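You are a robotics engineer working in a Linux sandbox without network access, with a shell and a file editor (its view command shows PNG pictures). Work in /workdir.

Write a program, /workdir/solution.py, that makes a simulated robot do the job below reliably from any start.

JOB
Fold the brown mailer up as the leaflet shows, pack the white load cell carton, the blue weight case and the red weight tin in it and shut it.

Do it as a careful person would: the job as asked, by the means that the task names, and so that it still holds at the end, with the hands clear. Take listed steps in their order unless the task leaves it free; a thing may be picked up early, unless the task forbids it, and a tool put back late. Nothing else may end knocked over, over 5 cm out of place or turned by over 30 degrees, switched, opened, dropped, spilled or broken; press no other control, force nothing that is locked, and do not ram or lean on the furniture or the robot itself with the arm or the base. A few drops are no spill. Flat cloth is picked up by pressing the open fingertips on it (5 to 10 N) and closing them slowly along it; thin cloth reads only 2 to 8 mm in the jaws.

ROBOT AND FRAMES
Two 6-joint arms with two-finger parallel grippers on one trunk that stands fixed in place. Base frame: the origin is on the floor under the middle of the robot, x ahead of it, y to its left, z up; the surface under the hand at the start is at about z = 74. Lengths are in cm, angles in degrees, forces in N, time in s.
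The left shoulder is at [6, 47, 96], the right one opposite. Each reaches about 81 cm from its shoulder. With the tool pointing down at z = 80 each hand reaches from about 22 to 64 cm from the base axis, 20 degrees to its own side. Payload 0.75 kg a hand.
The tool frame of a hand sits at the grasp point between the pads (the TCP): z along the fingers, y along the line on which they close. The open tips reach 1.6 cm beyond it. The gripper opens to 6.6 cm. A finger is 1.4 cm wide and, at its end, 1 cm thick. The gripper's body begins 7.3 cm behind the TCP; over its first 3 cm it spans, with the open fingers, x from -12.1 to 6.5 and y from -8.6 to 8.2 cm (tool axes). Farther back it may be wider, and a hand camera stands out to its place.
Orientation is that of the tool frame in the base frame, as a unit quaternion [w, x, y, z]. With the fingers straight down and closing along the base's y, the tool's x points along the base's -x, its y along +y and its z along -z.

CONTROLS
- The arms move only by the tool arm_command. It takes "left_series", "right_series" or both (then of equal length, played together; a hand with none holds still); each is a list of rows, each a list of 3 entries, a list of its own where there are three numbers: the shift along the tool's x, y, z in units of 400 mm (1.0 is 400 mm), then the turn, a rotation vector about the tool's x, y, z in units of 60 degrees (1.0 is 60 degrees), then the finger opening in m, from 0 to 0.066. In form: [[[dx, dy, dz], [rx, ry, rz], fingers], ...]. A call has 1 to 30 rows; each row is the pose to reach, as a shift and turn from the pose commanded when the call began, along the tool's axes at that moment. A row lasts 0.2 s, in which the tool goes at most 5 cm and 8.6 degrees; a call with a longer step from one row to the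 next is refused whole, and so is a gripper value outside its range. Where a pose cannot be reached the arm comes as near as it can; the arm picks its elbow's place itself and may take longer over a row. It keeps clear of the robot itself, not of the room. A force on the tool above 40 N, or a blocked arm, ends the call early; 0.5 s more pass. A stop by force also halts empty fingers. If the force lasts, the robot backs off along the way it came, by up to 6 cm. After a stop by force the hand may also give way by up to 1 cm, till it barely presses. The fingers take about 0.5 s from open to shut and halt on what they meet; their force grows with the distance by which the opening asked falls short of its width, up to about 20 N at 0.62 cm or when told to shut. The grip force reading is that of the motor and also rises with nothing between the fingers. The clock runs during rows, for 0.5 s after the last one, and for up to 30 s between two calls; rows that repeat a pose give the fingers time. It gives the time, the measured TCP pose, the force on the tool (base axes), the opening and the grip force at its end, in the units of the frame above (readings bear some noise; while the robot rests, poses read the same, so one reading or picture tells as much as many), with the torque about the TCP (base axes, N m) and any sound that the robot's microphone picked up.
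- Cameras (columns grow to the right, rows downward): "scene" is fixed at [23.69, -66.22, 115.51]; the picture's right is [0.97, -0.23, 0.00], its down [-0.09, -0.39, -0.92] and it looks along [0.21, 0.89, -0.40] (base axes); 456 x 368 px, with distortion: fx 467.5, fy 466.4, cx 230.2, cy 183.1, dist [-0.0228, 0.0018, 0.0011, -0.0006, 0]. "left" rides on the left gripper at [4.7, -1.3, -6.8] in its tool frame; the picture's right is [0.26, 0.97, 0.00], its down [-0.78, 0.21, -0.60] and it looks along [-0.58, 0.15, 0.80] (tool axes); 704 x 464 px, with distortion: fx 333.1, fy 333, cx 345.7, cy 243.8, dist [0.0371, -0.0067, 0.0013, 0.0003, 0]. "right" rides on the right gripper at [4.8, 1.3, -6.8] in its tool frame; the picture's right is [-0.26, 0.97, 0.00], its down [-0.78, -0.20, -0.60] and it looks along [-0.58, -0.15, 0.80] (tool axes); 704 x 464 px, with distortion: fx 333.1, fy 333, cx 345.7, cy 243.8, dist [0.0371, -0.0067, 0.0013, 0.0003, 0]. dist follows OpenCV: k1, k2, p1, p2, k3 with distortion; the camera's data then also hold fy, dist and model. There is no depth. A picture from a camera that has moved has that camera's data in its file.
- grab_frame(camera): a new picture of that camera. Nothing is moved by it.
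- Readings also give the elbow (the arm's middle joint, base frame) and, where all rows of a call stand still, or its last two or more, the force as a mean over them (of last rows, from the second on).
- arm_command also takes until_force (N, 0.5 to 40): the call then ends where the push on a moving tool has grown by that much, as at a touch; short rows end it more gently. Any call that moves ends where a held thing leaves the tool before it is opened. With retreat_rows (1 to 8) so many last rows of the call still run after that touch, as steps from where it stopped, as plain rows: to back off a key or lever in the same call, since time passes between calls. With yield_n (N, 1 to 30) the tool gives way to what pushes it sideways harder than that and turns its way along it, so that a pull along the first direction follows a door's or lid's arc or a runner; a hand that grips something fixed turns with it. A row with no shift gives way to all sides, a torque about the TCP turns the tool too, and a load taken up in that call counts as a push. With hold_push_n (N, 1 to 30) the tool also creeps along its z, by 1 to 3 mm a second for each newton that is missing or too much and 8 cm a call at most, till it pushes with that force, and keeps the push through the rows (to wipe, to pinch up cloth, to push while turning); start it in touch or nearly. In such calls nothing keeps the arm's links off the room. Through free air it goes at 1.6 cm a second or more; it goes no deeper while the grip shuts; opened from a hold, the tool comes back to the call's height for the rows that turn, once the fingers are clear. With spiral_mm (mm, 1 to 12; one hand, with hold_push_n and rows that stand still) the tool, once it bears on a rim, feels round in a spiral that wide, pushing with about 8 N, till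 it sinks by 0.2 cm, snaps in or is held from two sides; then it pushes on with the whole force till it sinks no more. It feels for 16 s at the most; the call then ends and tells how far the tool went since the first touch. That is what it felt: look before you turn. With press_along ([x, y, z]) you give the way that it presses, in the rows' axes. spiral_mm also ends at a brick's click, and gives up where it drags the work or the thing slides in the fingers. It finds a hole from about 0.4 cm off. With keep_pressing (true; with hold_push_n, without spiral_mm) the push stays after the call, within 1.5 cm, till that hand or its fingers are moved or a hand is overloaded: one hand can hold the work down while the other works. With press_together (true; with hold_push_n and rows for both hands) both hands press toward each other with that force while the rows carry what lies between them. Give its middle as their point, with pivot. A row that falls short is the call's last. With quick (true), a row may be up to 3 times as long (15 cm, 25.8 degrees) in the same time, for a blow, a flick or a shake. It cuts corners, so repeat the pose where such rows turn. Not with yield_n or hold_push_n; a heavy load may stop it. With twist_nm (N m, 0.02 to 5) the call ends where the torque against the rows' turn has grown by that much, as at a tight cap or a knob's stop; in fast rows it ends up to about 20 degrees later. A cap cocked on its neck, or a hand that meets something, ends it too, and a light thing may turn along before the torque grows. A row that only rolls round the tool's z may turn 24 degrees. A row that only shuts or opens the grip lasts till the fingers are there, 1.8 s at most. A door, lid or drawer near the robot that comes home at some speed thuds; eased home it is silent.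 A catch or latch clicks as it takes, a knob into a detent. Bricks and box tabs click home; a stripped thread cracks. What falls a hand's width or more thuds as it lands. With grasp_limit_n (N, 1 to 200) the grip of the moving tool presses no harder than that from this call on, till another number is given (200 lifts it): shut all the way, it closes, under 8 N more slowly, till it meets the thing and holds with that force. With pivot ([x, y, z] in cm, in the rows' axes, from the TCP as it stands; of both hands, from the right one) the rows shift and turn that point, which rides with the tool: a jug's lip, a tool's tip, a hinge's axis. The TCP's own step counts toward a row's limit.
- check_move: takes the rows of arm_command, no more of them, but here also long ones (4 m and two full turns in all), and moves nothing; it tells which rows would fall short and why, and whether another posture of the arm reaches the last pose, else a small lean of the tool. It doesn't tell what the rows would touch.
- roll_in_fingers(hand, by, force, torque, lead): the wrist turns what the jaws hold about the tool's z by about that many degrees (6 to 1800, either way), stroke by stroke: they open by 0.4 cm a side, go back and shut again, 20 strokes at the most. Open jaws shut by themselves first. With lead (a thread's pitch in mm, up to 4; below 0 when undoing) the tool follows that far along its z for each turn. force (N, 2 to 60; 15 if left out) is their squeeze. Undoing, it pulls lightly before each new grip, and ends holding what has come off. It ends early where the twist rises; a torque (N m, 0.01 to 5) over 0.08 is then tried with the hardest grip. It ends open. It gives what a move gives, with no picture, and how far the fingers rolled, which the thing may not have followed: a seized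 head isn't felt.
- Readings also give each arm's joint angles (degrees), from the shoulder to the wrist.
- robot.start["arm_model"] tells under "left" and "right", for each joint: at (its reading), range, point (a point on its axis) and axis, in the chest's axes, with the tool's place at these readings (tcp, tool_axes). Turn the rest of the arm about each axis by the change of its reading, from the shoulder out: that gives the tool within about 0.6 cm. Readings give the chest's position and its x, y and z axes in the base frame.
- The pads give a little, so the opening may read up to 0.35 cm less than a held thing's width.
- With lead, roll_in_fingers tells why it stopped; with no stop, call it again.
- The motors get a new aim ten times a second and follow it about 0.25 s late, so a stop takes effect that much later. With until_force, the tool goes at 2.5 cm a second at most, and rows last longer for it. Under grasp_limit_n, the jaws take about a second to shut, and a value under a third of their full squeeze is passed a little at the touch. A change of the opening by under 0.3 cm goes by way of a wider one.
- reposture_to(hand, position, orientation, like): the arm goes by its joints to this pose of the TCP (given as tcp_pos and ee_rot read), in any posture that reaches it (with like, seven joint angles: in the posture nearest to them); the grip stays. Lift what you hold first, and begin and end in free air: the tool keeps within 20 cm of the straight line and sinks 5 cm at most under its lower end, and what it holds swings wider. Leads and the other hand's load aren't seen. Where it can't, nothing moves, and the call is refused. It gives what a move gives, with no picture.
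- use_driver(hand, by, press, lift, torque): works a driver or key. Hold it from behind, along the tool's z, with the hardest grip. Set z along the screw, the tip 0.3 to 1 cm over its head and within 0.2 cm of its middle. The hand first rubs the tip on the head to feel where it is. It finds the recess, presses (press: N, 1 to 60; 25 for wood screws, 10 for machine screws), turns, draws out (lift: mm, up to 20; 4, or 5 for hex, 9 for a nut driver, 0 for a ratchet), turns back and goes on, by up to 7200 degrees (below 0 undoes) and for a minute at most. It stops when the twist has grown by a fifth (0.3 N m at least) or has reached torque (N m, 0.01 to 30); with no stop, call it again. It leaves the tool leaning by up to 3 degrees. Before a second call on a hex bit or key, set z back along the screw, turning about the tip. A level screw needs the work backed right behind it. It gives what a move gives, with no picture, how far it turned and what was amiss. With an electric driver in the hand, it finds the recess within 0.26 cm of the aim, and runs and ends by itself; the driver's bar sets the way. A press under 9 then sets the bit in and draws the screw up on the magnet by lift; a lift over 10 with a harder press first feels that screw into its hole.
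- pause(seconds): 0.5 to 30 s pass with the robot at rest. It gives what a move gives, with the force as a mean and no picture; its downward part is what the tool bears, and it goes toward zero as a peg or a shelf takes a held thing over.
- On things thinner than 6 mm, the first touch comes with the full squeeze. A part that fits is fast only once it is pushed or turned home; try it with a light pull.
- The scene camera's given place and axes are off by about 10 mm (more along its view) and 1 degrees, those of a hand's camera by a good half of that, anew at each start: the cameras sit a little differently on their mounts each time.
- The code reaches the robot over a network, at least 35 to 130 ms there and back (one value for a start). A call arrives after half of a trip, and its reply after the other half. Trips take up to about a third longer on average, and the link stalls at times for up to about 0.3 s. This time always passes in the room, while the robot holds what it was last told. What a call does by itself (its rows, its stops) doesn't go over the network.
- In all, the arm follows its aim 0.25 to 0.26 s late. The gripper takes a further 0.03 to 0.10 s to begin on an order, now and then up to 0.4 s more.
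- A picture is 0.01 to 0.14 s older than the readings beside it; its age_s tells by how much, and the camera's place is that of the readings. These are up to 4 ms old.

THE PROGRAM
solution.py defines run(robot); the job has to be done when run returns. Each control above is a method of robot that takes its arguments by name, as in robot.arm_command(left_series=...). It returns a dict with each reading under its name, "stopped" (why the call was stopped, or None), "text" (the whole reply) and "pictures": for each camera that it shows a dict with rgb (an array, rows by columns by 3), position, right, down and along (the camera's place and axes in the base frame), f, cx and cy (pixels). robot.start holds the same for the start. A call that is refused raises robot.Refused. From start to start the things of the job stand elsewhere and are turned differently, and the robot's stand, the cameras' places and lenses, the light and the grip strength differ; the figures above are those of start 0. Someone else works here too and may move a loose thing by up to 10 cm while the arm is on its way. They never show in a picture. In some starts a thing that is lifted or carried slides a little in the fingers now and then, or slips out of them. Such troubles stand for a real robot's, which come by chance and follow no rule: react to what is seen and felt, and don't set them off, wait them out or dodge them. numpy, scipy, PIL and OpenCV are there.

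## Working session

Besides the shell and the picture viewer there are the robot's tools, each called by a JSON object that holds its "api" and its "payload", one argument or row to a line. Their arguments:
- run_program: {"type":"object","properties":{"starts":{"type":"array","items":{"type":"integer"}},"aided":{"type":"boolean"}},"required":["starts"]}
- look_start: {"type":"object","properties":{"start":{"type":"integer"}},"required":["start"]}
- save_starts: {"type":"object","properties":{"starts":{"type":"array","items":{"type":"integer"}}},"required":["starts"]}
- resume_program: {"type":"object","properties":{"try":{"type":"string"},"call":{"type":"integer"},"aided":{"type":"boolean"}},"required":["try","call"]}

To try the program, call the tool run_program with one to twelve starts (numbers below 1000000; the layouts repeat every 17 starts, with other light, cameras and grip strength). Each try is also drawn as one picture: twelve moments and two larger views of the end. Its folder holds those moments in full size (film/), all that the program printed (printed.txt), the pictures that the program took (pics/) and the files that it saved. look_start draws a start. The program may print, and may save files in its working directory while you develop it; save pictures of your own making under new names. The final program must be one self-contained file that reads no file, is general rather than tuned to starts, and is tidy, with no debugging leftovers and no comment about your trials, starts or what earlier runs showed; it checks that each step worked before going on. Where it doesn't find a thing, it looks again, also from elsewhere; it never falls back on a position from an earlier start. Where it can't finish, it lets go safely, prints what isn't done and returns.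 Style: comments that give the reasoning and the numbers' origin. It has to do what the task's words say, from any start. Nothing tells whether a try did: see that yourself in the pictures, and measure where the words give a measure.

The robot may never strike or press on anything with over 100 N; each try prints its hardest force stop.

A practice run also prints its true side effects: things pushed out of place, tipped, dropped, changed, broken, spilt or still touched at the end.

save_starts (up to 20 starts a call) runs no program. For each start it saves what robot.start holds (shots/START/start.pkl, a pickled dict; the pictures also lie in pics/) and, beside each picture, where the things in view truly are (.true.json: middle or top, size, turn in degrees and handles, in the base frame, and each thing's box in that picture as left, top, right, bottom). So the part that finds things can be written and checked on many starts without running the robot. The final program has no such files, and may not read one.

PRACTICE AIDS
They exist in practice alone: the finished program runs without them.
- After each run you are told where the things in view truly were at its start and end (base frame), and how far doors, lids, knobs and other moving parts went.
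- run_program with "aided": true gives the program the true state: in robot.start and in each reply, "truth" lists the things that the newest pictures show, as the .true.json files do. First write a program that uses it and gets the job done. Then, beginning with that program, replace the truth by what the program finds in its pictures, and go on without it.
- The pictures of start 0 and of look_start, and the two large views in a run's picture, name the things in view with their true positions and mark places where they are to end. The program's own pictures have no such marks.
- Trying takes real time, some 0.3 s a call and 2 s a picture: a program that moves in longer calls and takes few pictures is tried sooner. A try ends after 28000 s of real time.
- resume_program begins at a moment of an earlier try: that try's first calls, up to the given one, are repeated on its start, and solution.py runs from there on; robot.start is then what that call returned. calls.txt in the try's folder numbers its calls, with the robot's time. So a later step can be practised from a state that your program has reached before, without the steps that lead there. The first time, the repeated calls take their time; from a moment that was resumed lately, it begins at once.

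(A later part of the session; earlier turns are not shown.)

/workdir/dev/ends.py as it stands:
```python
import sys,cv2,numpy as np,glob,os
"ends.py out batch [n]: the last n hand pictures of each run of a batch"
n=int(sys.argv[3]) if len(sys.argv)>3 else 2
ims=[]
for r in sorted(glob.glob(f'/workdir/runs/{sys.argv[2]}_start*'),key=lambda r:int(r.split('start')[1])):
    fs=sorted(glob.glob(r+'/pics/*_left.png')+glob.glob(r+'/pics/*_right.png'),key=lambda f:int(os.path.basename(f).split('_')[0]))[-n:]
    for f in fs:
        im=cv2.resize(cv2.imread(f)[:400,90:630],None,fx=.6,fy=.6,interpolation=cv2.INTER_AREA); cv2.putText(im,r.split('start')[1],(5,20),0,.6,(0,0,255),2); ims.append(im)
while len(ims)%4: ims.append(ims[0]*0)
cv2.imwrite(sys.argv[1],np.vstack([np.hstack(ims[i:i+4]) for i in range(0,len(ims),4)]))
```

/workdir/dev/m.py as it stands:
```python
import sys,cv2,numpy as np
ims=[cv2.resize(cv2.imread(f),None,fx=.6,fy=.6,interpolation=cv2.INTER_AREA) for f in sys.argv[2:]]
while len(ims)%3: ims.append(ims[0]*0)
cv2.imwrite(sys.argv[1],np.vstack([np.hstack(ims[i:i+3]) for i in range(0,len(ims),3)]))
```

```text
truly, at the start (base frame, cm): brown mailer middle [38.0, 18.9, 74.1], turned -76.0 degrees; white load cell carton middle [56.6, -9.0, 74.8], turned -165.0 degrees; brown mailer inside top [38.4, 19.0, 74.3], turned -76.0 degrees; blue weight case middle [31.1, -8.8, 74.8], turned 108.0 degrees; red weight tin middle [48.3, -20.7, 74.8], turned -133.0 degrees; brown mailer right inner wall middle [42.3, 1.2, 74.1], turned to 0.0 degrees (shut 90.0, open 0.0); brown mailer right front ear middle [32.4, 6.2, 74.1], turned to -0.0 degrees (shut 90.0, open 0.0); brown mailer right wall top middle [41.6, 4.3, 74.1], turned to 0.0 degrees (shut 90.0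, open 0.0); blue spacer middle [36.5, -29.0, 74.6], turned -86.0 degrees; brown mailer right outer wall middle [40.8, 7.4, 74.1], turned to -0.0 degrees (shut 90.0, open 0.0); thumb nut middle [44.0, -29.0, 74.7], turned 0.0 degrees; brown mailer front wall middle [29.8, 16.9, 74.1], turned to 0.0 degrees (shut 90.0, open 0.0); brown mailer left outer wall middle [35.3, 30.3, 74.1], turned to -0.0 degrees (shut 90.0, open 0.0); bar load cell middle [29.0, -33.5, 76.5], turned -90.0 degrees; brown mailer left front ear middle [27.3, 27.6, 74.1], turned to -0.0 degrees (shut 90.0, open 0.0); brown mailer back wall middle [46.4, 20.9, 74.1], turned to -0.0 degrees (shut 90.0, open 0.0)
truly, at the end (base frame, cm): brown mailer middle [35.5, 2.6, 74.1], turned -86.0 degrees; blue spacer middle [36.5, -37.5, 74.6], turned -95.0 degrees; balance base middle [36.5, -57.0, 76.8], turned -90.0 degrees; bar load cell middle [29.0, -33.5, 76.5], turned -90.0 degrees; thumb nut middle [44.0, -37.0, 74.7], turned 0.0 degrees; blue spacer middle [36.5, -29.0, 74.6], turned -86.0 degrees; pan pad middle [51.5, -41.5, 74.9], turned -90.0 degrees; pan pad middle [52.1, -46.5, 74.9], turned -90.0 degrees; pan pad middle [51.5, -51.5, 74.9], turned -90.0 degrees; thumb nut middle [44.0, -29.0, 74.7], turned 0.0 degrees; bubble level middle [51.5, -35.5, 74.8], turned -90.0 degrees; pan pad middle [52.1, -56.5, 74.9], turned -90.0 degrees; overload stop middle [51.5, -29.0, 74.6], turned -90.0 degrees; display module middle [52.0, -64.8, 75.1], turned -90.0 degrees; brown mailer left wall top middle [34.9, 11.1, 79.9], turned to 90.9 degrees (shut 90.0, open 0.0); brown mailer left outer wall middle [34.9, 11.4, 77.1], turned to 89.5 degrees (shut 90.0, open 0.0)
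truly, parts that move: brown mailer right inner wall turns from 90 (shut) to 0 (open) degrees: 0 at the start, 0 to 108.9 on the way, 91 at the end; brown mailer right front ear turns from 90 (shut) to 0 (open) degrees: -0 at the start, -18 to 148.6 on the way, 89.4 at the end; brown mailer right wall top turns from 90 (shut) to 0 (open) degrees: 0 at the start, 0 to 98.4 on the way, 88.3 at the end; brown mailer right outer wall turns from 90 (shut) to 0 (open) degrees: -0 at the start, -0 to 90.4 on the way, 89.5 at the end; brown mailer front wall turns from 90 (shut) to 0 (open) degrees: 0 at the start, 0 to 144.4 on the way, 84.4 at the end; brown mailer left outer wall turns from 90 (shut) to 0 (open) degrees: -0 at the start, -0 to 90.4 on the way, 89.5 at the end; brown mailer left front ear turns from 90 (shut) to 0 (open) degrees: -0 at the start, -18 to 148 on the way, 89.4 at the end; brown mailer back wall turns from 90 (shut) to 0 (open) degrees: -0 at the start, -0.1 to 161 on the way, 91.3 at the end
The mailer is folded, packed and shut.

start 231: the program ran to its end; ended at 1734 s after 690 calls; force stops 0; side effects: none; picture: runs/099_start231/film.png
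truly, at the start (base frame, cm): brown mailer middle [39.3, 18.3, 74.1], turned -147.0 degrees; white load cell carton middle [56.7, -13.1, 74.8], turned -17.0 degrees; brown mailer inside top [39.5, 18.0, 74.3], turned -147.0 degrees; blue weight case middle [43.9, -14.2, 74.8], turned -169.0 degrees; red weight tin middle [35.3, -10.7, 74.8], turned -28.0 degrees; blue spacer middle [36.5, -29.0, 74.6], turned -86.0 degrees; brown mailer right lid wing middle [40.4, -1.3, 74.1], turned to 0.0 degrees (shut 90.0, open 0.0); thumb nut middle [44.0, -29.0, 74.7], turned 0.0 degrees; overload stop middle [51.5, -29.0, 74.6], turned -90.0 degrees; brown mailer tuck flap middle [52.9, -2.6, 74.1], turned to -0.0 degrees (shut 90.0, open 0.0); bar load cell middle [29.0, -33.5, 76.5], turned -90.0 degrees; brown mailer right back ear middle [34.7, 5.3, 74.1], turned to 0.0 degrees (shut 90.0, open 0.0); brown mailer lid middle [48.6, 4.1, 74.1], turned to -0.0 degrees (shut 90.0, open 0.0); brown mailer right outer wall middle [29.5, 11.9, 74.1], turned to -0.0 degrees (shut 90.0, open 0.0); thumb nut middle [44.0, -37.0, 74.7], turned 0.0 degrees; blue spacer middle [36.5, -37.5, 74.6], turned -95.0 degrees
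truly, at the end (base frame, cm): blue spacer middle [36.5, -37.5, 74.6], turned -95.0 degrees; bar load cell middle [29.0, -33.5, 76.5], turned -90.0 degrees; balance base middle [36.5, -57.0, 76.8], turned -90.0 degrees; thumb nut middle [44.0, -37.0, 74.7], turned 0.0 degrees; blue spacer middle [36.5, -29.0, 74.6], turned -86.0 degrees; pan pad middle [51.5, -41.5, 74.9], turned -90.0 degrees; pan pad middle [52.1, -46.5, 74.9], turned -90.0 degrees; pan pad middle [51.5, -51.5, 74.9], turned -90.0 degrees; bubble level middle [51.5, -35.5, 74.8], turned -90.0 degrees; pan pad middle [52.1, -56.5, 74.9], turned -90.0 degrees; overload stop middle [51.5, -29.0, 74.6], turned -90.0 degrees; display module middle [52.0, -64.8, 75.1], turned -90.0 degrees; brown mailer left wall top middle [34.8, 10.5, 80.0], turned to 85.1 degrees (shut 90.0, open 0.0); brown mailer left outer wall middle [34.8, 10.8, 77.1], turned to 89.5 degrees (shut 90.0, open 0.0); balance leaflet middle [70.4, -57.0, 87.3], turned -90.0 degrees; brown mailer left inner wall middle [34.9, 10.1, 77.2], turned to 94.1 degrees (shut 90.0, open 0.0)
truly, parts that move: brown mailer right lid wing turns from 90 (shut) to 0 (open) degrees: 0 at the start, -0.4 to 120.9 on the way, 88.9 at the end; brown mailer tuck flap turns from 90 (shut) to 0 (open) degrees: -0 at the start, -0 to 116.8 on the way, 85.3 at the end; brown mailer right back ear turns from 90 (shut) to 0 (open) degrees: 0 at the start, -78.7 to 146.6 on the way, 89.5 at the end; brown mailer lid turns from 90 (shut) to 0 (open) degrees: -0 at the start, -88.7 to 94 on the way, 93.9 at the end; brown mailer right outer wall turns from 90 (shut) to 0 (open) degrees: -0 at the start, -0 to 90.4 on the way, 89.5 at the end; brown mailer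 right front ear turns from 90 (shut) to 0 (open) degrees: -0 at the start, -20.1 to 148.2 on the way, 89.5 at the end; brown mailer front wall turns from 90 (shut) to 0 (open) degrees: 0 at the start, 0 to 145.2 on the way, 86.3 at the end; brown mailer back wall turns from 90 (shut) to 0 (open) degrees: -0 at the start, -0.1 to 161 on the way, 88.5 at the end
The mailer is folded, packed and shut.

start 232: the program ran to its end; ended at 1775 s after 674 calls; force stops 1, the hardest at 40 N; side effects: none; picture: runs/099_start232/film.png
truly, at the start (base frame, cm): brown mailer middle [33.1, 29.1, 74.1], turned -66.0 degrees; white load cell carton middle [32.6, 1.2, 74.8], turned 22.0 degrees; brown mailer inside top [33.5, 29.3, 74.3], turned -66.0 degrees; blue weight case middle [56.2, 10.6, 74.8], turned -21.0 degrees; red weight tin middle [43.2, -10.6, 74.8], turned 70.0 degrees; brown mailer back wall middle [41.0, 32.6, 74.1], turned to -0.0 degrees (shut 90.0, open 0.0); brown mailer right inner wall middle [40.5, 12.5, 74.1], turned to 0.0 degrees (shut 90.0, open 0.0); brown mailer left lid wing middle [44.8, 45.0, 74.1], turned to 0.0 degrees (shut 90.0, open 0.0); brown mailer lid middle [48.7, 35.9, 74.1], turned to -0.0 degrees (shut 90.0, open 0.0); brown mailer left back ear middle [36.4, 42.6, 74.1], turned to 0.0 degrees (shut 90.0, open 0.0); brown mailer right wall top middle [39.2, 15.4, 74.1], turned to 0.0 degrees (shut 90.0, open 0.0); brown mailer right front ear middle [29.9, 15.7, 74.1], turned to -0.0 degrees (shut 90.0, open 0.0); brown mailer tuck flap middle [56.0, 39.2, 74.1], turned to -0.0 degrees (shut 90.0, open 0.0); brown mailer right outer wall middle [37.9, 18.4, 74.1], turned to -0.0 degrees (shut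 90.0, open 0.0); brown mailer left outer wall middle [28.4, 39.9, 74.1], turned to -0.0 degrees (shut 90.0, open 0.0); brown mailer right lid wing middle [52.7, 27.0, 74.1], turned to 0.0 degrees (shut 90.0, open 0.0)
truly, at the end (base frame, cm): balance base middle [36.5, -47.0, 76.8], turned -90.0 degrees; pan pad middle [51.5, -41.5, 74.9], turned -90.0 degrees; blue spacer middle [36.5, -27.5, 74.6], turned -95.0 degrees; pan pad middle [52.1, -46.5, 74.9], turned -90.0 degrees; pan pad middle [52.1, -36.5, 74.9], turned -90.0 degrees; display module middle [52.0, -54.8, 75.1], turned -90.0 degrees; thumb nut middle [44.0, -27.0, 74.7], turned 0.0 degrees; bar load cell middle [29.0, -23.5, 76.5], turned -90.0 degrees; pan pad middle [51.5, -31.5, 74.9], turned -90.0 degrees; pan carrier middle [32.5, -69.5, 74.8], turned -85.0 degrees; blue spacer middle [36.5, -19.0, 74.6], turned -86.0 degrees; bubble level middle [51.5, -25.5, 74.8], turned -90.0 degrees; thumb nut middle [44.0, -19.0, 74.7], turned 0.0 degrees; round pan middle [49.0, -70.5, 75.3], turned 0.0 degrees; brown mailer left wall top middle [35.1, 11.0, 80.0], turned to 89.3 degrees (shut 90.0, open 0.0); balance leaflet middle [70.4, -47.0, 87.3], turned -90.0 degrees
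truly, parts that move: brown mailer back wall turns from 90 (shut) to 0 (open) degrees: -0 at the start, -0.1 to 161 on the way, 90.5 at the end; brown mailer right inner wall turns from 90 (shut) to 0 (open) degrees: 0 at the start, -0.1 to 110.1 on the way, 92.5 at the end; brown mailer left lid wing turns from 90 (shut) to 0 (open) degrees: 0 at the start, -4.5 to 121.8 on the way, 88.9 at the end; brown mailer lid turns from 90 (shut) to 0 (open) degrees: -0 at the start, -89.5 to 92.1 on the way, 91.9 at the end; brown mailer left back ear turns from 90 (shut) to 0 (open) degrees: 0 at the start, -78.6 to 151.2 on the way, 89.5 at the end; brown mailer right wall top turns from 90 (shut) to 0 (open) degrees: 0 at the start, 0 to 99.2 on the way, 86.8 at the end; brown mailer right front ear turns from 90 (shut) to 0 (open) degrees: -0 at the start, -25.5 to 148.8 on the way, 89.5 at the end; brown mailer tuck flap turns from 90 (shut) to 0 (open) degrees: -0 at the start, -0 to 116.9 on the way, 87.4 at the end
While trying to lock the left wall: stopped in row 3 (left hand): the force on the tool passed its limit at 40 N (the readings are from after the stop); the commanded pose is now the measured one.
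The mailer is folded, packed and shut.

start 233: the program ran to its end; ended at 1659 s after 650 calls; force stops 0; side effects: none; picture: runs/099_start233/film.png
truly, at the start (base frame, cm): brown mailer middle [35.0, 32.6, 74.1], turned -122.0 degrees; white load cell carton middle [47.3, -9.5, 74.8], turned 36.0 degrees; brown mailer inside top [35.4, 32.4, 74.3], turned -122.0 degrees; blue weight case middle [28.9, -9.1, 74.8], turned 147.0 degrees; red weight tin middle [37.0, 0.9, 74.8], turned -141.0 degrees; brown mailer left outer wall middle [41.3, 42.5, 74.1], turned to -0.0 degrees (shut 90.0, open 0.0); brown mailer left wall top middle [43.0, 45.3, 74.1], turned to 0.0 degrees (shut 90.0, open 0.0); blue spacer middle [36.5, -19.0, 74.6], turned -86.0 degrees; brown mailer left back ear middle [48.0, 37.4, 74.1], turned to 0.0 degrees (shut 90.0, open 0.0); brown mailer left front ear middle [33.8, 46.4, 74.1], turned to -0.0 degrees (shut 90.0, open 0.0); brown mailer left inner wall middle [44.7, 48.0, 74.1], turned to 0.0 degrees (shut 90.0, open 0.0); thumb nut middle [44.0, -19.0, 74.7], turned 0.0 degrees; brown mailer back wall middle [42.3, 28.0, 74.1], turned to -0.0 degrees (shut 90.0, open 0.0); brown mailer front wall middle [27.8, 37.2, 74.1], turned to 0.0 degrees (shut 90.0, open 0.0); bar load cell middle [29.0, -23.5, 76.5], turned -90.0 degrees; brown mailer left lid wing middle [54.7, 31.8, 74.1], turned to 0.0 degrees (shut 90.0, open 0.0)
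truly, at the end (base frame, cm): brown mailer middle [34.7, 2.3, 74.1], turned -82.0 degrees; white load cell carton middle [33.8, 6.7, 75.1], turned -169.0 degrees; red weight tin middle [32.1, -0.8, 75.1], turned -130.0 degrees; balance base middle [36.5, -47.0, 76.8], turned -90.0 degrees; blue spacer middle [36.5, -27.5, 74.6], turned -95.0 degrees; pan pad middle [51.5, -41.5, 74.9], turned -90.0 degrees; pan pad middle [52.1, -46.5, 74.9], turned -90.0 degrees; pan pad middle [52.1, -36.5, 74.9], turned -90.0 degrees; display module middle [52.0, -54.8, 75.1], turned -90.0 degrees; thumb nut middle [44.0, -27.0, 74.7], turned 0.0 degrees; bar load cell middle [29.0, -23.5, 76.5], turned -90.0 degrees; pan pad middle [51.5, -31.5, 74.9], turned -90.0 degrees; pan carrier middle [32.5, -69.5, 74.8], turned -85.0 degrees; blue spacer middle [36.5, -19.0, 74.6], turned -86.0 degrees; bubble level middle [51.5, -25.5, 74.8], turned -90.0 degrees; thumb nut middle [44.0, -19.0, 74.7], turned 0.0 degrees
truly, parts that move: brown mailer left outer wall turns from 90 (shut) to 0 (open) degrees: -0 at the start, -0 to 90.4 on the way, 89.5 at the end; brown mailer left wall top turns from 90 (shut) to 0 (open) degrees: 0 at the start, 0 to 98.7 on the way, 84.1 at the end; brown mailer left back ear turns from 90 (shut) to 0 (open) degrees: 0 at the start, -70.9 to 149.2 on the way, 89.5 at the end; brown mailer left front ear turns from 90 (shut) to 0 (open) degrees: -0 at the start, -10.6 to 147.1 on the way, 89.5 at the end; brown mailer left inner wall turns from 90 (shut) to 0 (open) degrees: 0 at the start, -0.1 to 110.1 on the way, 95.1 at the end; brown mailer back wall turns from 90 (shut) to 0 (open) degrees: -0 at the start, -0.1 to 159 on the way, 90 at the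 end; brown mailer front wall turns from 90 (shut) to 0 (open) degrees: 0 at the start, 0 to 146.5 on the way, 86.4 at the end; brown mailer left lid wing turns from 90 (shut) to 0 (open) degrees: 0 at the start, -7.5 to 120.3 on the way, 88.9 at the end
The mailer is folded, packed and shut.

start 234: the program ran to its end; ended at 1591 s after 616 calls; force stops 0; side effects: none; picture: runs/099_start234/film.png
truly, at the start (base frame, cm): brown mailer middle [32.3, 15.8, 74.1], turned -80.0 degrees; white load cell carton middle [53.3, -16.2, 74.8], turned -30.0 degrees; brown mailer inside top [32.7, 15.9, 74.3], turned -80.0 degrees; blue weight case middle [35.6, -15.3, 74.8], turned 76.0 degrees; red weight tin middle [42.3, -7.5, 74.8], turned 23.0 degrees; brown mailer right inner wall middle [35.5, -2.1, 74.1], turned to 0.0 degrees (shut 90.0, open 0.0); brown mailer right wall top middle [35.0, 1.1, 74.1], turned to 0.0 degrees (shut 90.0, open 0.0); brown mailer right outer wall middle [34.4, 4.2, 74.1], turned to -0.0 degrees (shut 90.0, open 0.0); brown mailer front wall middle [23.9, 14.3, 74.1], turned to 0.0 degrees (shut 90.0, open 0.0); brown mailer right front ear middle [26.0, 3.5, 74.1], turned to -0.0 degrees (shut 90.0, open 0.0); brown mailer back wall middle [40.8, 17.3, 74.1], turned to -0.0 degrees (shut 90.0, open 0.0); brown mailer right back ear middle [42.6, 6.5, 74.1], turned to 0.0 degrees (shut 90.0, open 0.0); brown mailer left outer wall middle [30.3, 27.4, 74.1], turned to -0.0 degrees (shut 90.0, open 0.0); blue spacer middle [36.5, -29.0, 74.6], turned -86.0 degrees; brown mailer left front ear middle [22.1, 25.1, 74.1], turned to -0.0 degrees (shut 90.0, open 0.0); brown mailer left back ear middle [38.7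, 28.1, 74.1], turned to 0.0 degrees (shut 90.0, open 0.0)
truly, at the end (base frame, cm): blue spacer middle [36.5, -37.5, 74.6], turned -95.0 degrees; bar load cell middle [29.0, -33.5, 76.5], turned -90.0 degrees; balance base middle [36.5, -57.0, 76.8], turned -90.0 degrees; thumb nut middle [44.0, -37.0, 74.7], turned 0.0 degrees; blue spacer middle [36.5, -29.0, 74.6], turned -86.0 degrees; pan pad middle [51.5, -41.5, 74.9], turned -90.0 degrees; pan pad middle [52.1, -46.5, 74.9], turned -90.0 degrees; pan pad middle [51.5, -51.5, 74.9], turned -90.0 degrees; thumb nut middle [44.0, -29.0, 74.7], turned 0.0 degrees; bubble level middle [51.5, -35.5, 74.8], turned -90.0 degrees; pan pad middle [52.1, -56.5, 74.9], turned -90.0 degrees; overload stop middle [51.5, -29.0, 74.6], turned -90.0 degrees; display module middle [52.0, -64.8, 75.1], turned -90.0 degrees; brown mailer left wall top middle [34.7, 11.2, 80.0], turned to 90.1 degrees (shut 90.0, open 0.0); brown mailer left outer wall middle [34.6, 11.6, 77.1], turned to 89.5 degrees (shut 90.0, open 0.0); brown mailer left front ear middle [31.3, 10.8, 77.1], turned to 89.5 degrees (shut 90.0, open 0.0)
truly, parts that move: brown mailer right inner wall turns from 90 (shut) to 0 (open) degrees: 0 at the start, 0 to 109.5 on the way, 92 at the end; brown mailer right wall top turns from 90 (shut) to 0 (open) degrees: 0 at the start, 0 to 99.5 on the way, 87.3 at the end; brown mailer right outer wall turns from 90 (shut) to 0 (open) degrees: -0 at the start, -0 to 90.4 on the way, 89.5 at the end; brown mailer front wall turns from 90 (shut) to 0 (open) degrees: 0 at the start, 0 to 146.6 on the way, 85.9 at the end; brown mailer right front ear turns from 90 (shut) to 0 (open) degrees: -0 at the start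, -23.7 to 149.8 on the way, 89.5 at the end; brown mailer back wall turns from 90 (shut) to 0 (open) degrees: -0 at the start, -0.1 to 161.4 on the way, 90.1 at the end; brown mailer right back ear turns from 90 (shut) to 0 (open) degrees: 0 at the start, -78.9 to 150.1 on the way, 89.5 at the end; brown mailer left outer wall turns from 90 (shut) to 0 (open) degrees: -0 at the start, -0.1 to 90.4 on the way, 89.5 at the end
The mailer is folded, packed and shut.

start 235: the program ran to its end; ended at 1735 s after 654 calls; force stops 1, the hardest at 40 N; side effects: none; picture: runs/099_start235/film.png
truly, at the start (base frame, cm): brown mailer middle [30.6, 17.7, 74.1], turned -86.0 degrees; white load cell carton middle [55.1, -3.9, 74.8], turned -58.0 degrees; brown mailer inside top [31.0, 17.7, 74.3], turned -86.0 degrees; blue weight case middle [28.2, -13.3, 74.8], turned 74.0 degrees; red weight tin middle [47.9, -16.9, 74.8], turned -40.0 degrees; brown mailer back wall middle [39.1, 18.3, 74.1], turned to -0.0 degrees (shut 90.0, open 0.0); brown mailer lid middle [47.5, 18.9, 74.1], turned to -0.0 degrees (shut 90.0, open 0.0); brown mailer left back ear middle [38.1, 29.2, 74.1], turned to 0.0 degrees (shut 90.0, open 0.0); brown mailer left lid wing middle [46.8, 28.7, 74.1], turned to 0.0 degrees (shut 90.0, open 0.0); brown mailer right inner wall middle [31.9, -0.5, 74.1], turned to 0.0 degrees (shut 90.0, open 0.0); brown mailer right wall top middle [31.7, 2.7, 74.1], turned to 0.0 degrees (shut 90.0, open 0.0); brown mailer left outer wall middle [29.7, 29.4, 74.1], turned to -0.0 degrees (shut 90.0, open 0.0); brown mailer right back ear middle [39.8, 7.3, 74.1], turned to 0.0 degrees (shut 90.0, open 0.0); brown mailer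 right lid wing middle [48.3, 9.1, 74.1], turned to 0.0 degrees (shut 90.0, open 0.0); brown mailer tuck flap middle [55.5, 19.5, 74.1], turned to -0.0 degrees (shut 90.0, open 0.0); brown mailer left wall top middle [29.5, 32.6, 74.1], turned to 0.0 degrees (shut 90.0, open 0.0)
truly, at the end (base frame, cm): white load cell carton middle [34.0, 7.3, 75.1], turned 3.0 degrees; blue spacer middle [36.5, -37.5, 74.6], turned -95.0 degrees; bar load cell middle [29.0, -33.5, 76.5], turned -90.0 degrees; balance base middle [36.5, -57.0, 76.8], turned -90.0 degrees; thumb nut middle [44.0, -37.0, 74.7], turned 0.0 degrees; blue spacer middle [36.5, -29.0, 74.6], turned -86.0 degrees; pan pad middle [51.5, -41.5, 74.9], turned -90.0 degrees; pan pad middle [52.1, -46.5, 74.9], turned -90.0 degrees; pan pad middle [51.5, -51.5, 74.9], turned -90.0 degrees; thumb nut middle [44.0, -29.0, 74.7], turned 0.0 degrees; bubble level middle [51.5, -35.5, 74.8], turned -90.0 degrees; pan pad middle [52.1, -56.5, 74.9], turned -90.0 degrees; overload stop middle [51.5, -29.0, 74.6], turned -90.0 degrees; display module middle [52.0, -64.8, 75.1], turned -90.0 degrees; brown mailer left wall top middle [34.0, 11.6, 79.9], turned to 90.8 degrees (shut 90.0, open 0.0); brown mailer left outer wall middle [34.0, 11.9, 77.1], turned to 89.5 degrees (shut 90.0, open 0.0)
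truly, parts that move: brown mailer back wall turns from 90 (shut) to 0 (open) degrees: -0 at the start, -0.1 to 161.4 on the way, 91.3 at the end; brown mailer lid turns from 90 (shut) to 0 (open) degrees: -0 at the start, -91.2 to 91.2 on the way, 91.1 at the end; brown mailer left back ear turns from 90 (shut) to 0 (open) degrees: 0 at the start, -78.9 to 150.7 on the way, 89.5 at the end; brown mailer left lid wing turns from 90 (shut) to 0 (open) degrees: 0 at the start, -4.5 to 118.8 on the way, 88.9 at the end; brown mailer right inner wall turns from 90 (shut) to 0 (open) degrees: 0 at the start, -0.2 to 110.2 on the way, 91.1 at the end; brown mailer right wall top turns from 90 (shut) to 0 (open) degrees: 0 at the start, 0 to 99.6 on the way, 88.2 at the end; brown mailer left outer wall turns from 90 (shut) to 0 (open) degrees: -0 at the start, -0.1 to 90.4 on the way, 89.5 at the end; brown mailer right back ear turns from 90 (shut) to 0 (open) degrees: 0 at the start, -78.9 to 146.4 on the way, 89.5 at the end
While trying to slide the blank into place: stopped in row 3 (left hand): the force on the tool passed its limit at 40 N (the readings are from after the stop); the commanded pose is now the measured one.
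The red weight tin slipped out of the fingers; looking for it.
The mailer is folded, packed and shut.
```

```bash
cd /workdir; cp solution.py /tmp/solution_ctx18_a.py; python dev/ends.py /tmp/a.png 099; python dev/contents.py /tmp/b.png 099
```

```text
(no output)
```

View /tmp/a.png

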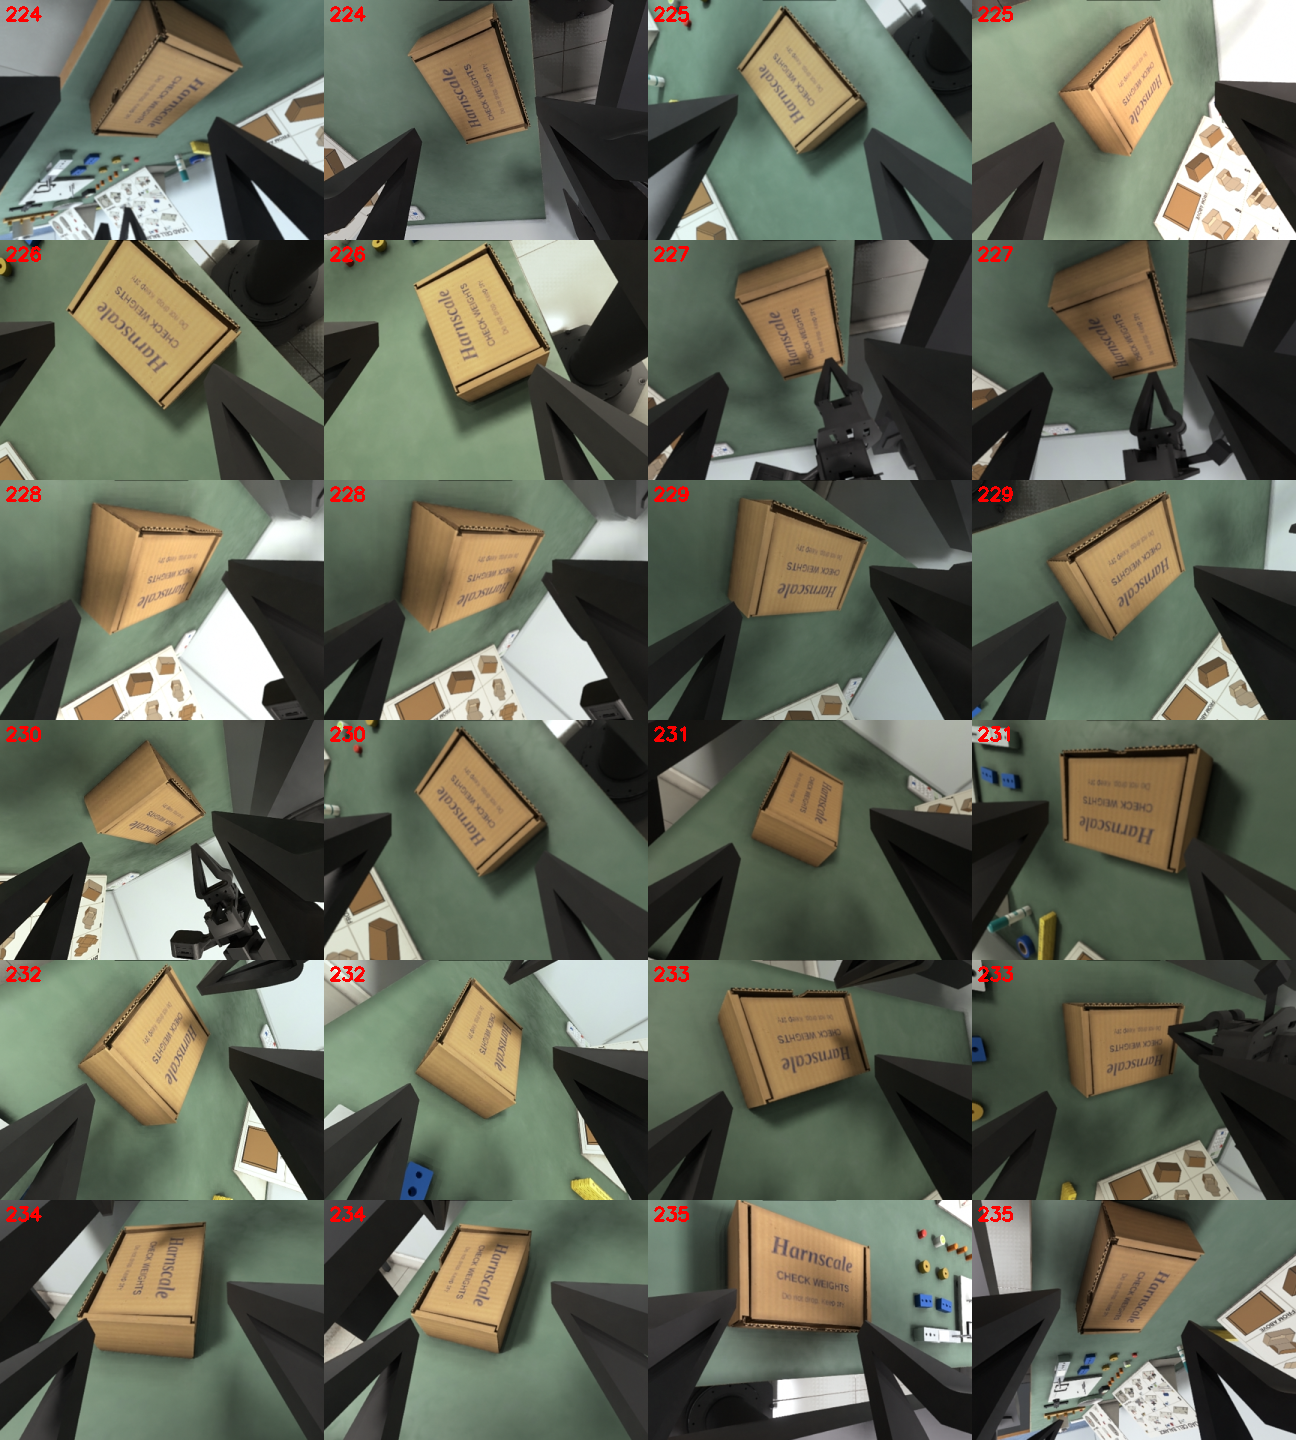

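View /tmp/b.png

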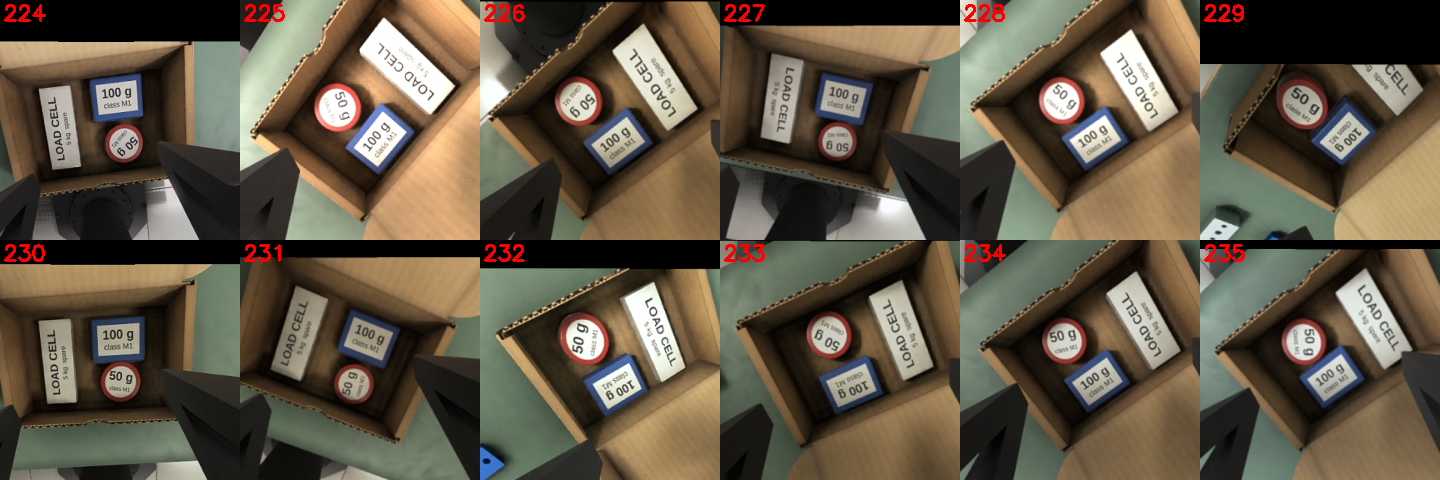

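```bash
cd /workdir; grep -n "stop\|force" runs/099_start235/calls.txt runs/099_start232/calls.txt | head; sed -n '/def tow/,/^    def lift_wing/p' src/80_fold.py | cut -c1-130; ls runs/099_start226/pics | grep png | tr '\n' ' '
```

```text
    def tow(self, place):
        """One stroke of sliding the blank under pressed fingertips: one hand shifts it, two also turn it.

        The card creeps under the fingers and follows some 88 % of their way.
        """
        centre, goal = (apply(flat_pose(*p), BLANK_CENTRE) for p in (self.mailer.place, place))
        swing = np.clip(wrap(place[2] - self.mailer.place[2]) / 0.88, -45, 45)
        way = (goal + TURNING_ROOM * (abs(swing) > 10) - centre) / 0.88
        if np.linalg.norm(way) > 4 or abs(swing) < 2.5:
            swing, spots = 0, {'left' if centre[1] > 0 else 'right': centre}
        else:
            spots = {hand: min(self.inner_points(), key=lambda p: np.linalg.norm(
                p - centre - turn(EZ * -swing / 2) @ vec(0, 11.5 * SIDE[hand], 0))) for hand in HANDS}
        self.stand_by(*(set(HANDS) - set(spots)))
        landed = {}
        for hand, spot in spots.items():
            R = tool(0, 10 if len(spots) == 2 else 0, 130 * SIDE[hand])
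            T = pose((*spot[:2], TABLE + CARD + support(R, EZ)), R)
            self.fly(hand, shift(0, 0, 4) @ T, 0)
            landed[hand] = self.touch(hand, T, 7)
        series, count = {}, math.ceil((np.linalg.norm(way) + abs(swing) / 5) / 0.6)
        for hand, T in landed.items():
            path = [centre + way * s + turn(EZ * swing * s) @ (T[:3, 3] - centre) for s in steps(0, 1, count)]
            drags = unit(np.diff([T[:3, 3], *path], axis=0)) * 2.5  # the table's friction
            series[hand] = [Row(pose(p, T[:3, :3]), 0, drag - 7 * EZ) for p, drag in zip(path, drags)]
            series[hand] += [series[hand][-1]._replace(load=-7 * EZ)] * 2
        self.play(series)
        self.play({hand: self.line(hand, [shift(0, 0, 1) @ self.aim(hand)], pace=0.3)
                   + [Row(shift(0, 0, 4) @ self.aim(hand), 0)] for hand in landed})
        heading = self.mailer.place[2] + swing * 0.88
        self.mailer.place = np.r_[(centre + way * 0.88 - turn(EZ * heading) @ BLANK_CENTRE)[:2], heading]

    def inner_points(self):
        """Points of the blank that have card all round them for 2 cm."""
        card = self.mailer.points()
        ring = np.c_[BEARINGS[::3] * 2.6, np.zeros(12)]
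        return card[cKDTree(card).query(card[:, None] + ring)[0].max(1) < 0.65]

    def catch_edge(self, hand, T, outward):
        """Slide a fingertip along the table up to the card's edge, and press it there so that friction can lift it."""
        def at(out, up=0.0):
            return self.mailer.pose @ shift(*(outward * out + EZ * up)) @ T

        self.fly(hand, at(0.7, 4), 0)
        level = self.touch(hand, at(0.7), 2)[2, 3] - at(0.7)[2, 3]
        n, depth = self.mailer.pose[:3, :3] @ outward, -0.7
        for force in (3, 3, 4.5, 6, 7.5):  # the table's friction may stop the finger short; long steps would wedge it
            self.move(hand, at(max(-0.1, -depth - 0.45), level), pace=0.4, rest=2, load=-force * n - 2 * EZ)
            before, depth = depth, (at(0)[:3, 3] - self.tip(hand)[:3, 3]) @ n
            if depth > 0.1 or (depth > -0.3 and depth - before < 0.08):
                break
            level += 0.06 * (depth - before < 0.15 and depth < -0.3)
        self.play({hand: [Row(at(-0.1, level + 0.12 * s), 0, -(force + (3 - force) * s) * n - 2 * (1 - s) * EZ)
                          for s in np.linspace(0, 1, 10)]})

    def swing(self, hand, stance, hinge, axis, angles, width):
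        """Bend a crease through the angles. stance(angle) gives the hand's pose, the point pushed and a preload.

        The arms are soft, so the crease's resistance (0.025 N cm a degree and cm, less than half of that once
        it yields at 10.5 degrees) is allowed for, and more is added while the finger lags.
        """
        def row(angle):
            T, point, preload = stance(angle)
            tangent = np.cross(axis, point - hinge)
            moment = 0.025 * width * max(0, min(angle, 10.5 + 0.445 * (angle - 10.5)))
            force = unit(tangent) * np.clip(moment / np.linalg.norm(tangent) + extra, -2, 14) + preload
            return Row(T, 0, np.r_[force, np.cross(point - T[:3, 3], force)])

        extra = 0
        for start, end in zip(angles, angles[1:]):
            count = math.ceil(max(2, abs(end - start) / 4, gap(stance(start)[0], stance(end)[0])[0] / 0.8))
            self.work(hand, [row(angle) for angle in steps(start, end, count)])
            T, point, _ = stance(end)
            reached = apply(inv(self.mailer.pose) @ self.tip(hand) @ inv(T), point)
            extra += 1.5 * (point - reached) @ unit(np.cross(axis, point - hinge))

    def lift_flap(self, hand, name, spot, bearing, length, width, yaw, peak):
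        """Raise a flat flap by friction on its edge, slip the finger under it, and bend it over to the peak angle."""
        outward, hinge = vec(*cos_sin(bearing), 0), vec(*spot, CARD / 2)

        def way(angle):
            return outward * cos_sin(angle)[0] + EZ * cos_sin(angle)[1]

        def stance(angle):
            lean = np.interp(angle, (15, 60, 150), (0, 25, 35))
            depth = np.interp(angle, (0, 30, 45, 65, 85), (0, 0.1, 0.3, 0.9, 1.3))
            on_edge = angle + lean < 90  # first the finger's side meets the edge, then its end meets the flap's face
            point = hinge + way(angle - 90) * CARD / 2 + way(angle) * (length - depth * (not on_edge))
            corner = point - way(90 - lean) * depth * on_edge
            return (pose(corner + way(-lean) * 0.9, tool(yaw, lean, bearing)), point,
                    -way(angle) * np.interp(angle, (45, 70), (3, 0)))

        start = self.mailer.angles[name] - 12
        if start < 15:
            start = 1.5
            self.catch_edge(hand, stance(0)[0], outward)
        else:
            self.fly(hand, self.mailer.pose @ shift(*(outward * 2.5 + EZ)) @ stance(start)[0], 0)
            self.move(hand, self.mailer.pose @ stance(start)[0], pace=0.8)
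        self.swing(hand, stance, hinge, np.cross(outward, EZ), [*np.arange(start, peak - 4, 10), peak, peak], width)
        if peak > 100:
            self.wait(DWELL)
        self.work(hand, [Row(stance(angle)[0], 0) for angle in np.arange(peak - 5, 0.55 * peak - 12, -5)])
        self.move(hand, shift(*(self.mailer.pose[:3, :3] @ outward * 2 + 6 * EZ)) @ self.aim(hand))

    def lift_wing(self):
000_left.png 000_right.png 000_scene.png 006_left.png 008_left.png 012_right.png 014_right.png 017_right.png 019_right.png 021_right.png 026_left.png 030_left.png 033_left.png 036_left.png 038_left.png 041_left.png 046_right.png 049_right.png 051_right.png 055_right.png 058_right.png 060_right.png 066_right.png 068_right.png 080_right.png 084_left.png 086_left.png 097_left.png 101_right.png 104_right.png 115_right.png 127_left.png 143_right.png 154_left.png 156_left.png 159_left.png 161_left.png 163_left.png 168_right.png 170_right.png 172_right.png 174_right.png 183_left.png 207_left.png 209_left.png 218_left.png 250_right.png 258_left.png 289_left.png 297_left.png 319_left.png 338_left.png 347_right.png 367_right.png 384_right.png 420_right.png 435_right.png 437_right.png 439_right.png 442_right.png 449_right.png 451_right.png 475_right.png 480_left.png 509_left.png 528_left.png 537_left.png 541_right.png 543_right.png 554_right.png 556_right.png 563_right.png 565_right.png 569_left.png 571_left.png 574_left.png 586_right.png 588_right.png 591_right.png 593_right.png 603_right.png 605_right.png 607_right.png 609_left.png 613_right.png 615_right.png 617_left.png 630_right.png 643_right.png 645_right.png 647_right.png 661_left.png 673_left.png 694_left.png 714_right.png 716_left.png 718_left.png 720_right.png 729_left.png 731_left.png 733_left.png 735_left.png 
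```

View /workdir/runs/099_start226/film.png

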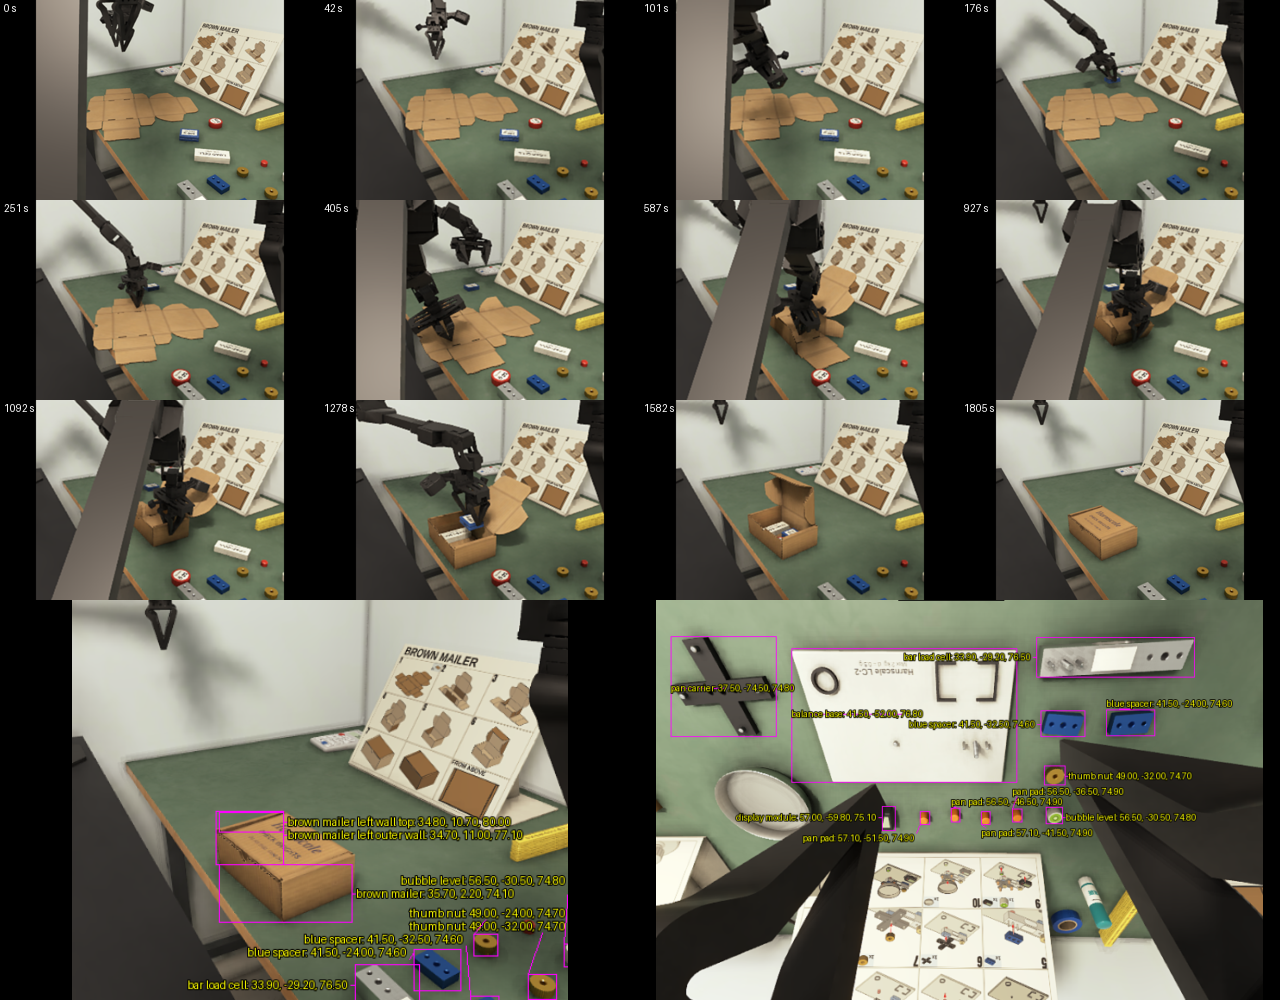

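```bash
cd /workdir; P=runs/099_start226/pics; python dev/m.py /tmp/a.png $P/{017_right,019_right,104_right,115_right,591_right,593_right}.png runs/095_start209/map.png runs/095_start206/map.png runs/095_start210/map.png; grep -h "carry" runs/095_start209/log.txt runs/095_start210/log.txt | cut -c1-150
```

```text
   carry white right lean 0 skew 0 w 3.4 [ 47.1 -15.1 140.4] -> [ 53.5 -15.5] 120
   carry blue left lean 24 skew 0 w 4.4 [ 48.1  -3.7 141.3] -> [58. 37.] 180
   carry blue right lean 18 skew 0 w 5.6 [ 56.6  -6.8 142.1] -> [35.5 -3.5] 150
   carry blue left lean 0 skew 0 w 4.4 [ 35.7  -3.4 149.6] -> [58. 37.] -150
   carry red left lean 42 skew 0 w 4.4 [59.7 -1.9 40.9] -> [55. 46.] 30
   carry white right lean 0 skew 0 w 3.4 [ 53.6 -15.8 119.8] -> [34.3  2.7] 180
   carry blue left lean 0 skew 0 w 5.6 [58.  37.2 30. ] -> [36.3 -3.2] -90
   carry red left lean 0 skew 0 w 4.4 [55.  46.  54.8] -> [31.8 -3.4] 0
   carry white left lean 18 skew 14 w 3.4 [37.8 -5.7 10.9] -> [57. 46.] 60
   carry red right lean 0 skew 0 w 4.4 [47.  -8.3 49.1] -> [ 48.  -18.5] 30
   carry white left lean 0 skew 0 w 3.4 [56.6 45.9 51.5] -> [34.1  2.8] 0
   carry blue right lean 6 skew 0 w 5.6 [ 55.7 -18.7  17.9] -> [36.4 -2.9] 90
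   carry red right lean 6 skew 0 w 4.4 [ 47.9 -18.8  42.4] -> [31.5 -3.5] 105Traceback (most recent call last):
  File "/workdir/dev/m.py", line 4, in <module>
    cv2.imwrite(sys.argv[1],np.vstack([np.hstack(ims[i:i+3]) for i in range(0,len(ims),3)]))
                            ~~~~~~~~~^^^^^^^^^^^^^^^^^^^^^^^^^^^^^^^^^^^^^^^^^^^^^^^^^^^^^^
    return _nx.concatenate(arrs, 0, dtype=dtype, casting=casting)
           ~~~~~~~~~~~~~~~^^^^^^^^^^^^^^^^^^^^^^^^^^^^^^^^^^^^^^^
ValueError: all the input array dimensions except for the concatenation axis must match exactly, but along dimension 1, the array at index 0 has size 1266 and the array at index 2 has size 1491
```

View /tmp/a.png

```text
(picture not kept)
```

```bash
cd /workdir; P=runs/099_start226/pics; python dev/m.py /tmp/c.png $P/{014_right,115_right,347_right,591_right,593_right}.png runs/099_start226/pics/017_right.png; python - <<'E'
import cv2,numpy as np
a=cv2.imread('/tmp/c.png'); b=np.hstack([cv2.imread(f'/workdir/runs/095_start{s}/map.png') for s in (209,210)])
b=cv2.resize(b,(a.shape[1],int(b.shape[0]*a.shape[1]/b.shape[1]))); cv2.imwrite('/tmp/c.png',np.vstack([a,b]))
E
```

```text
(no output)
```

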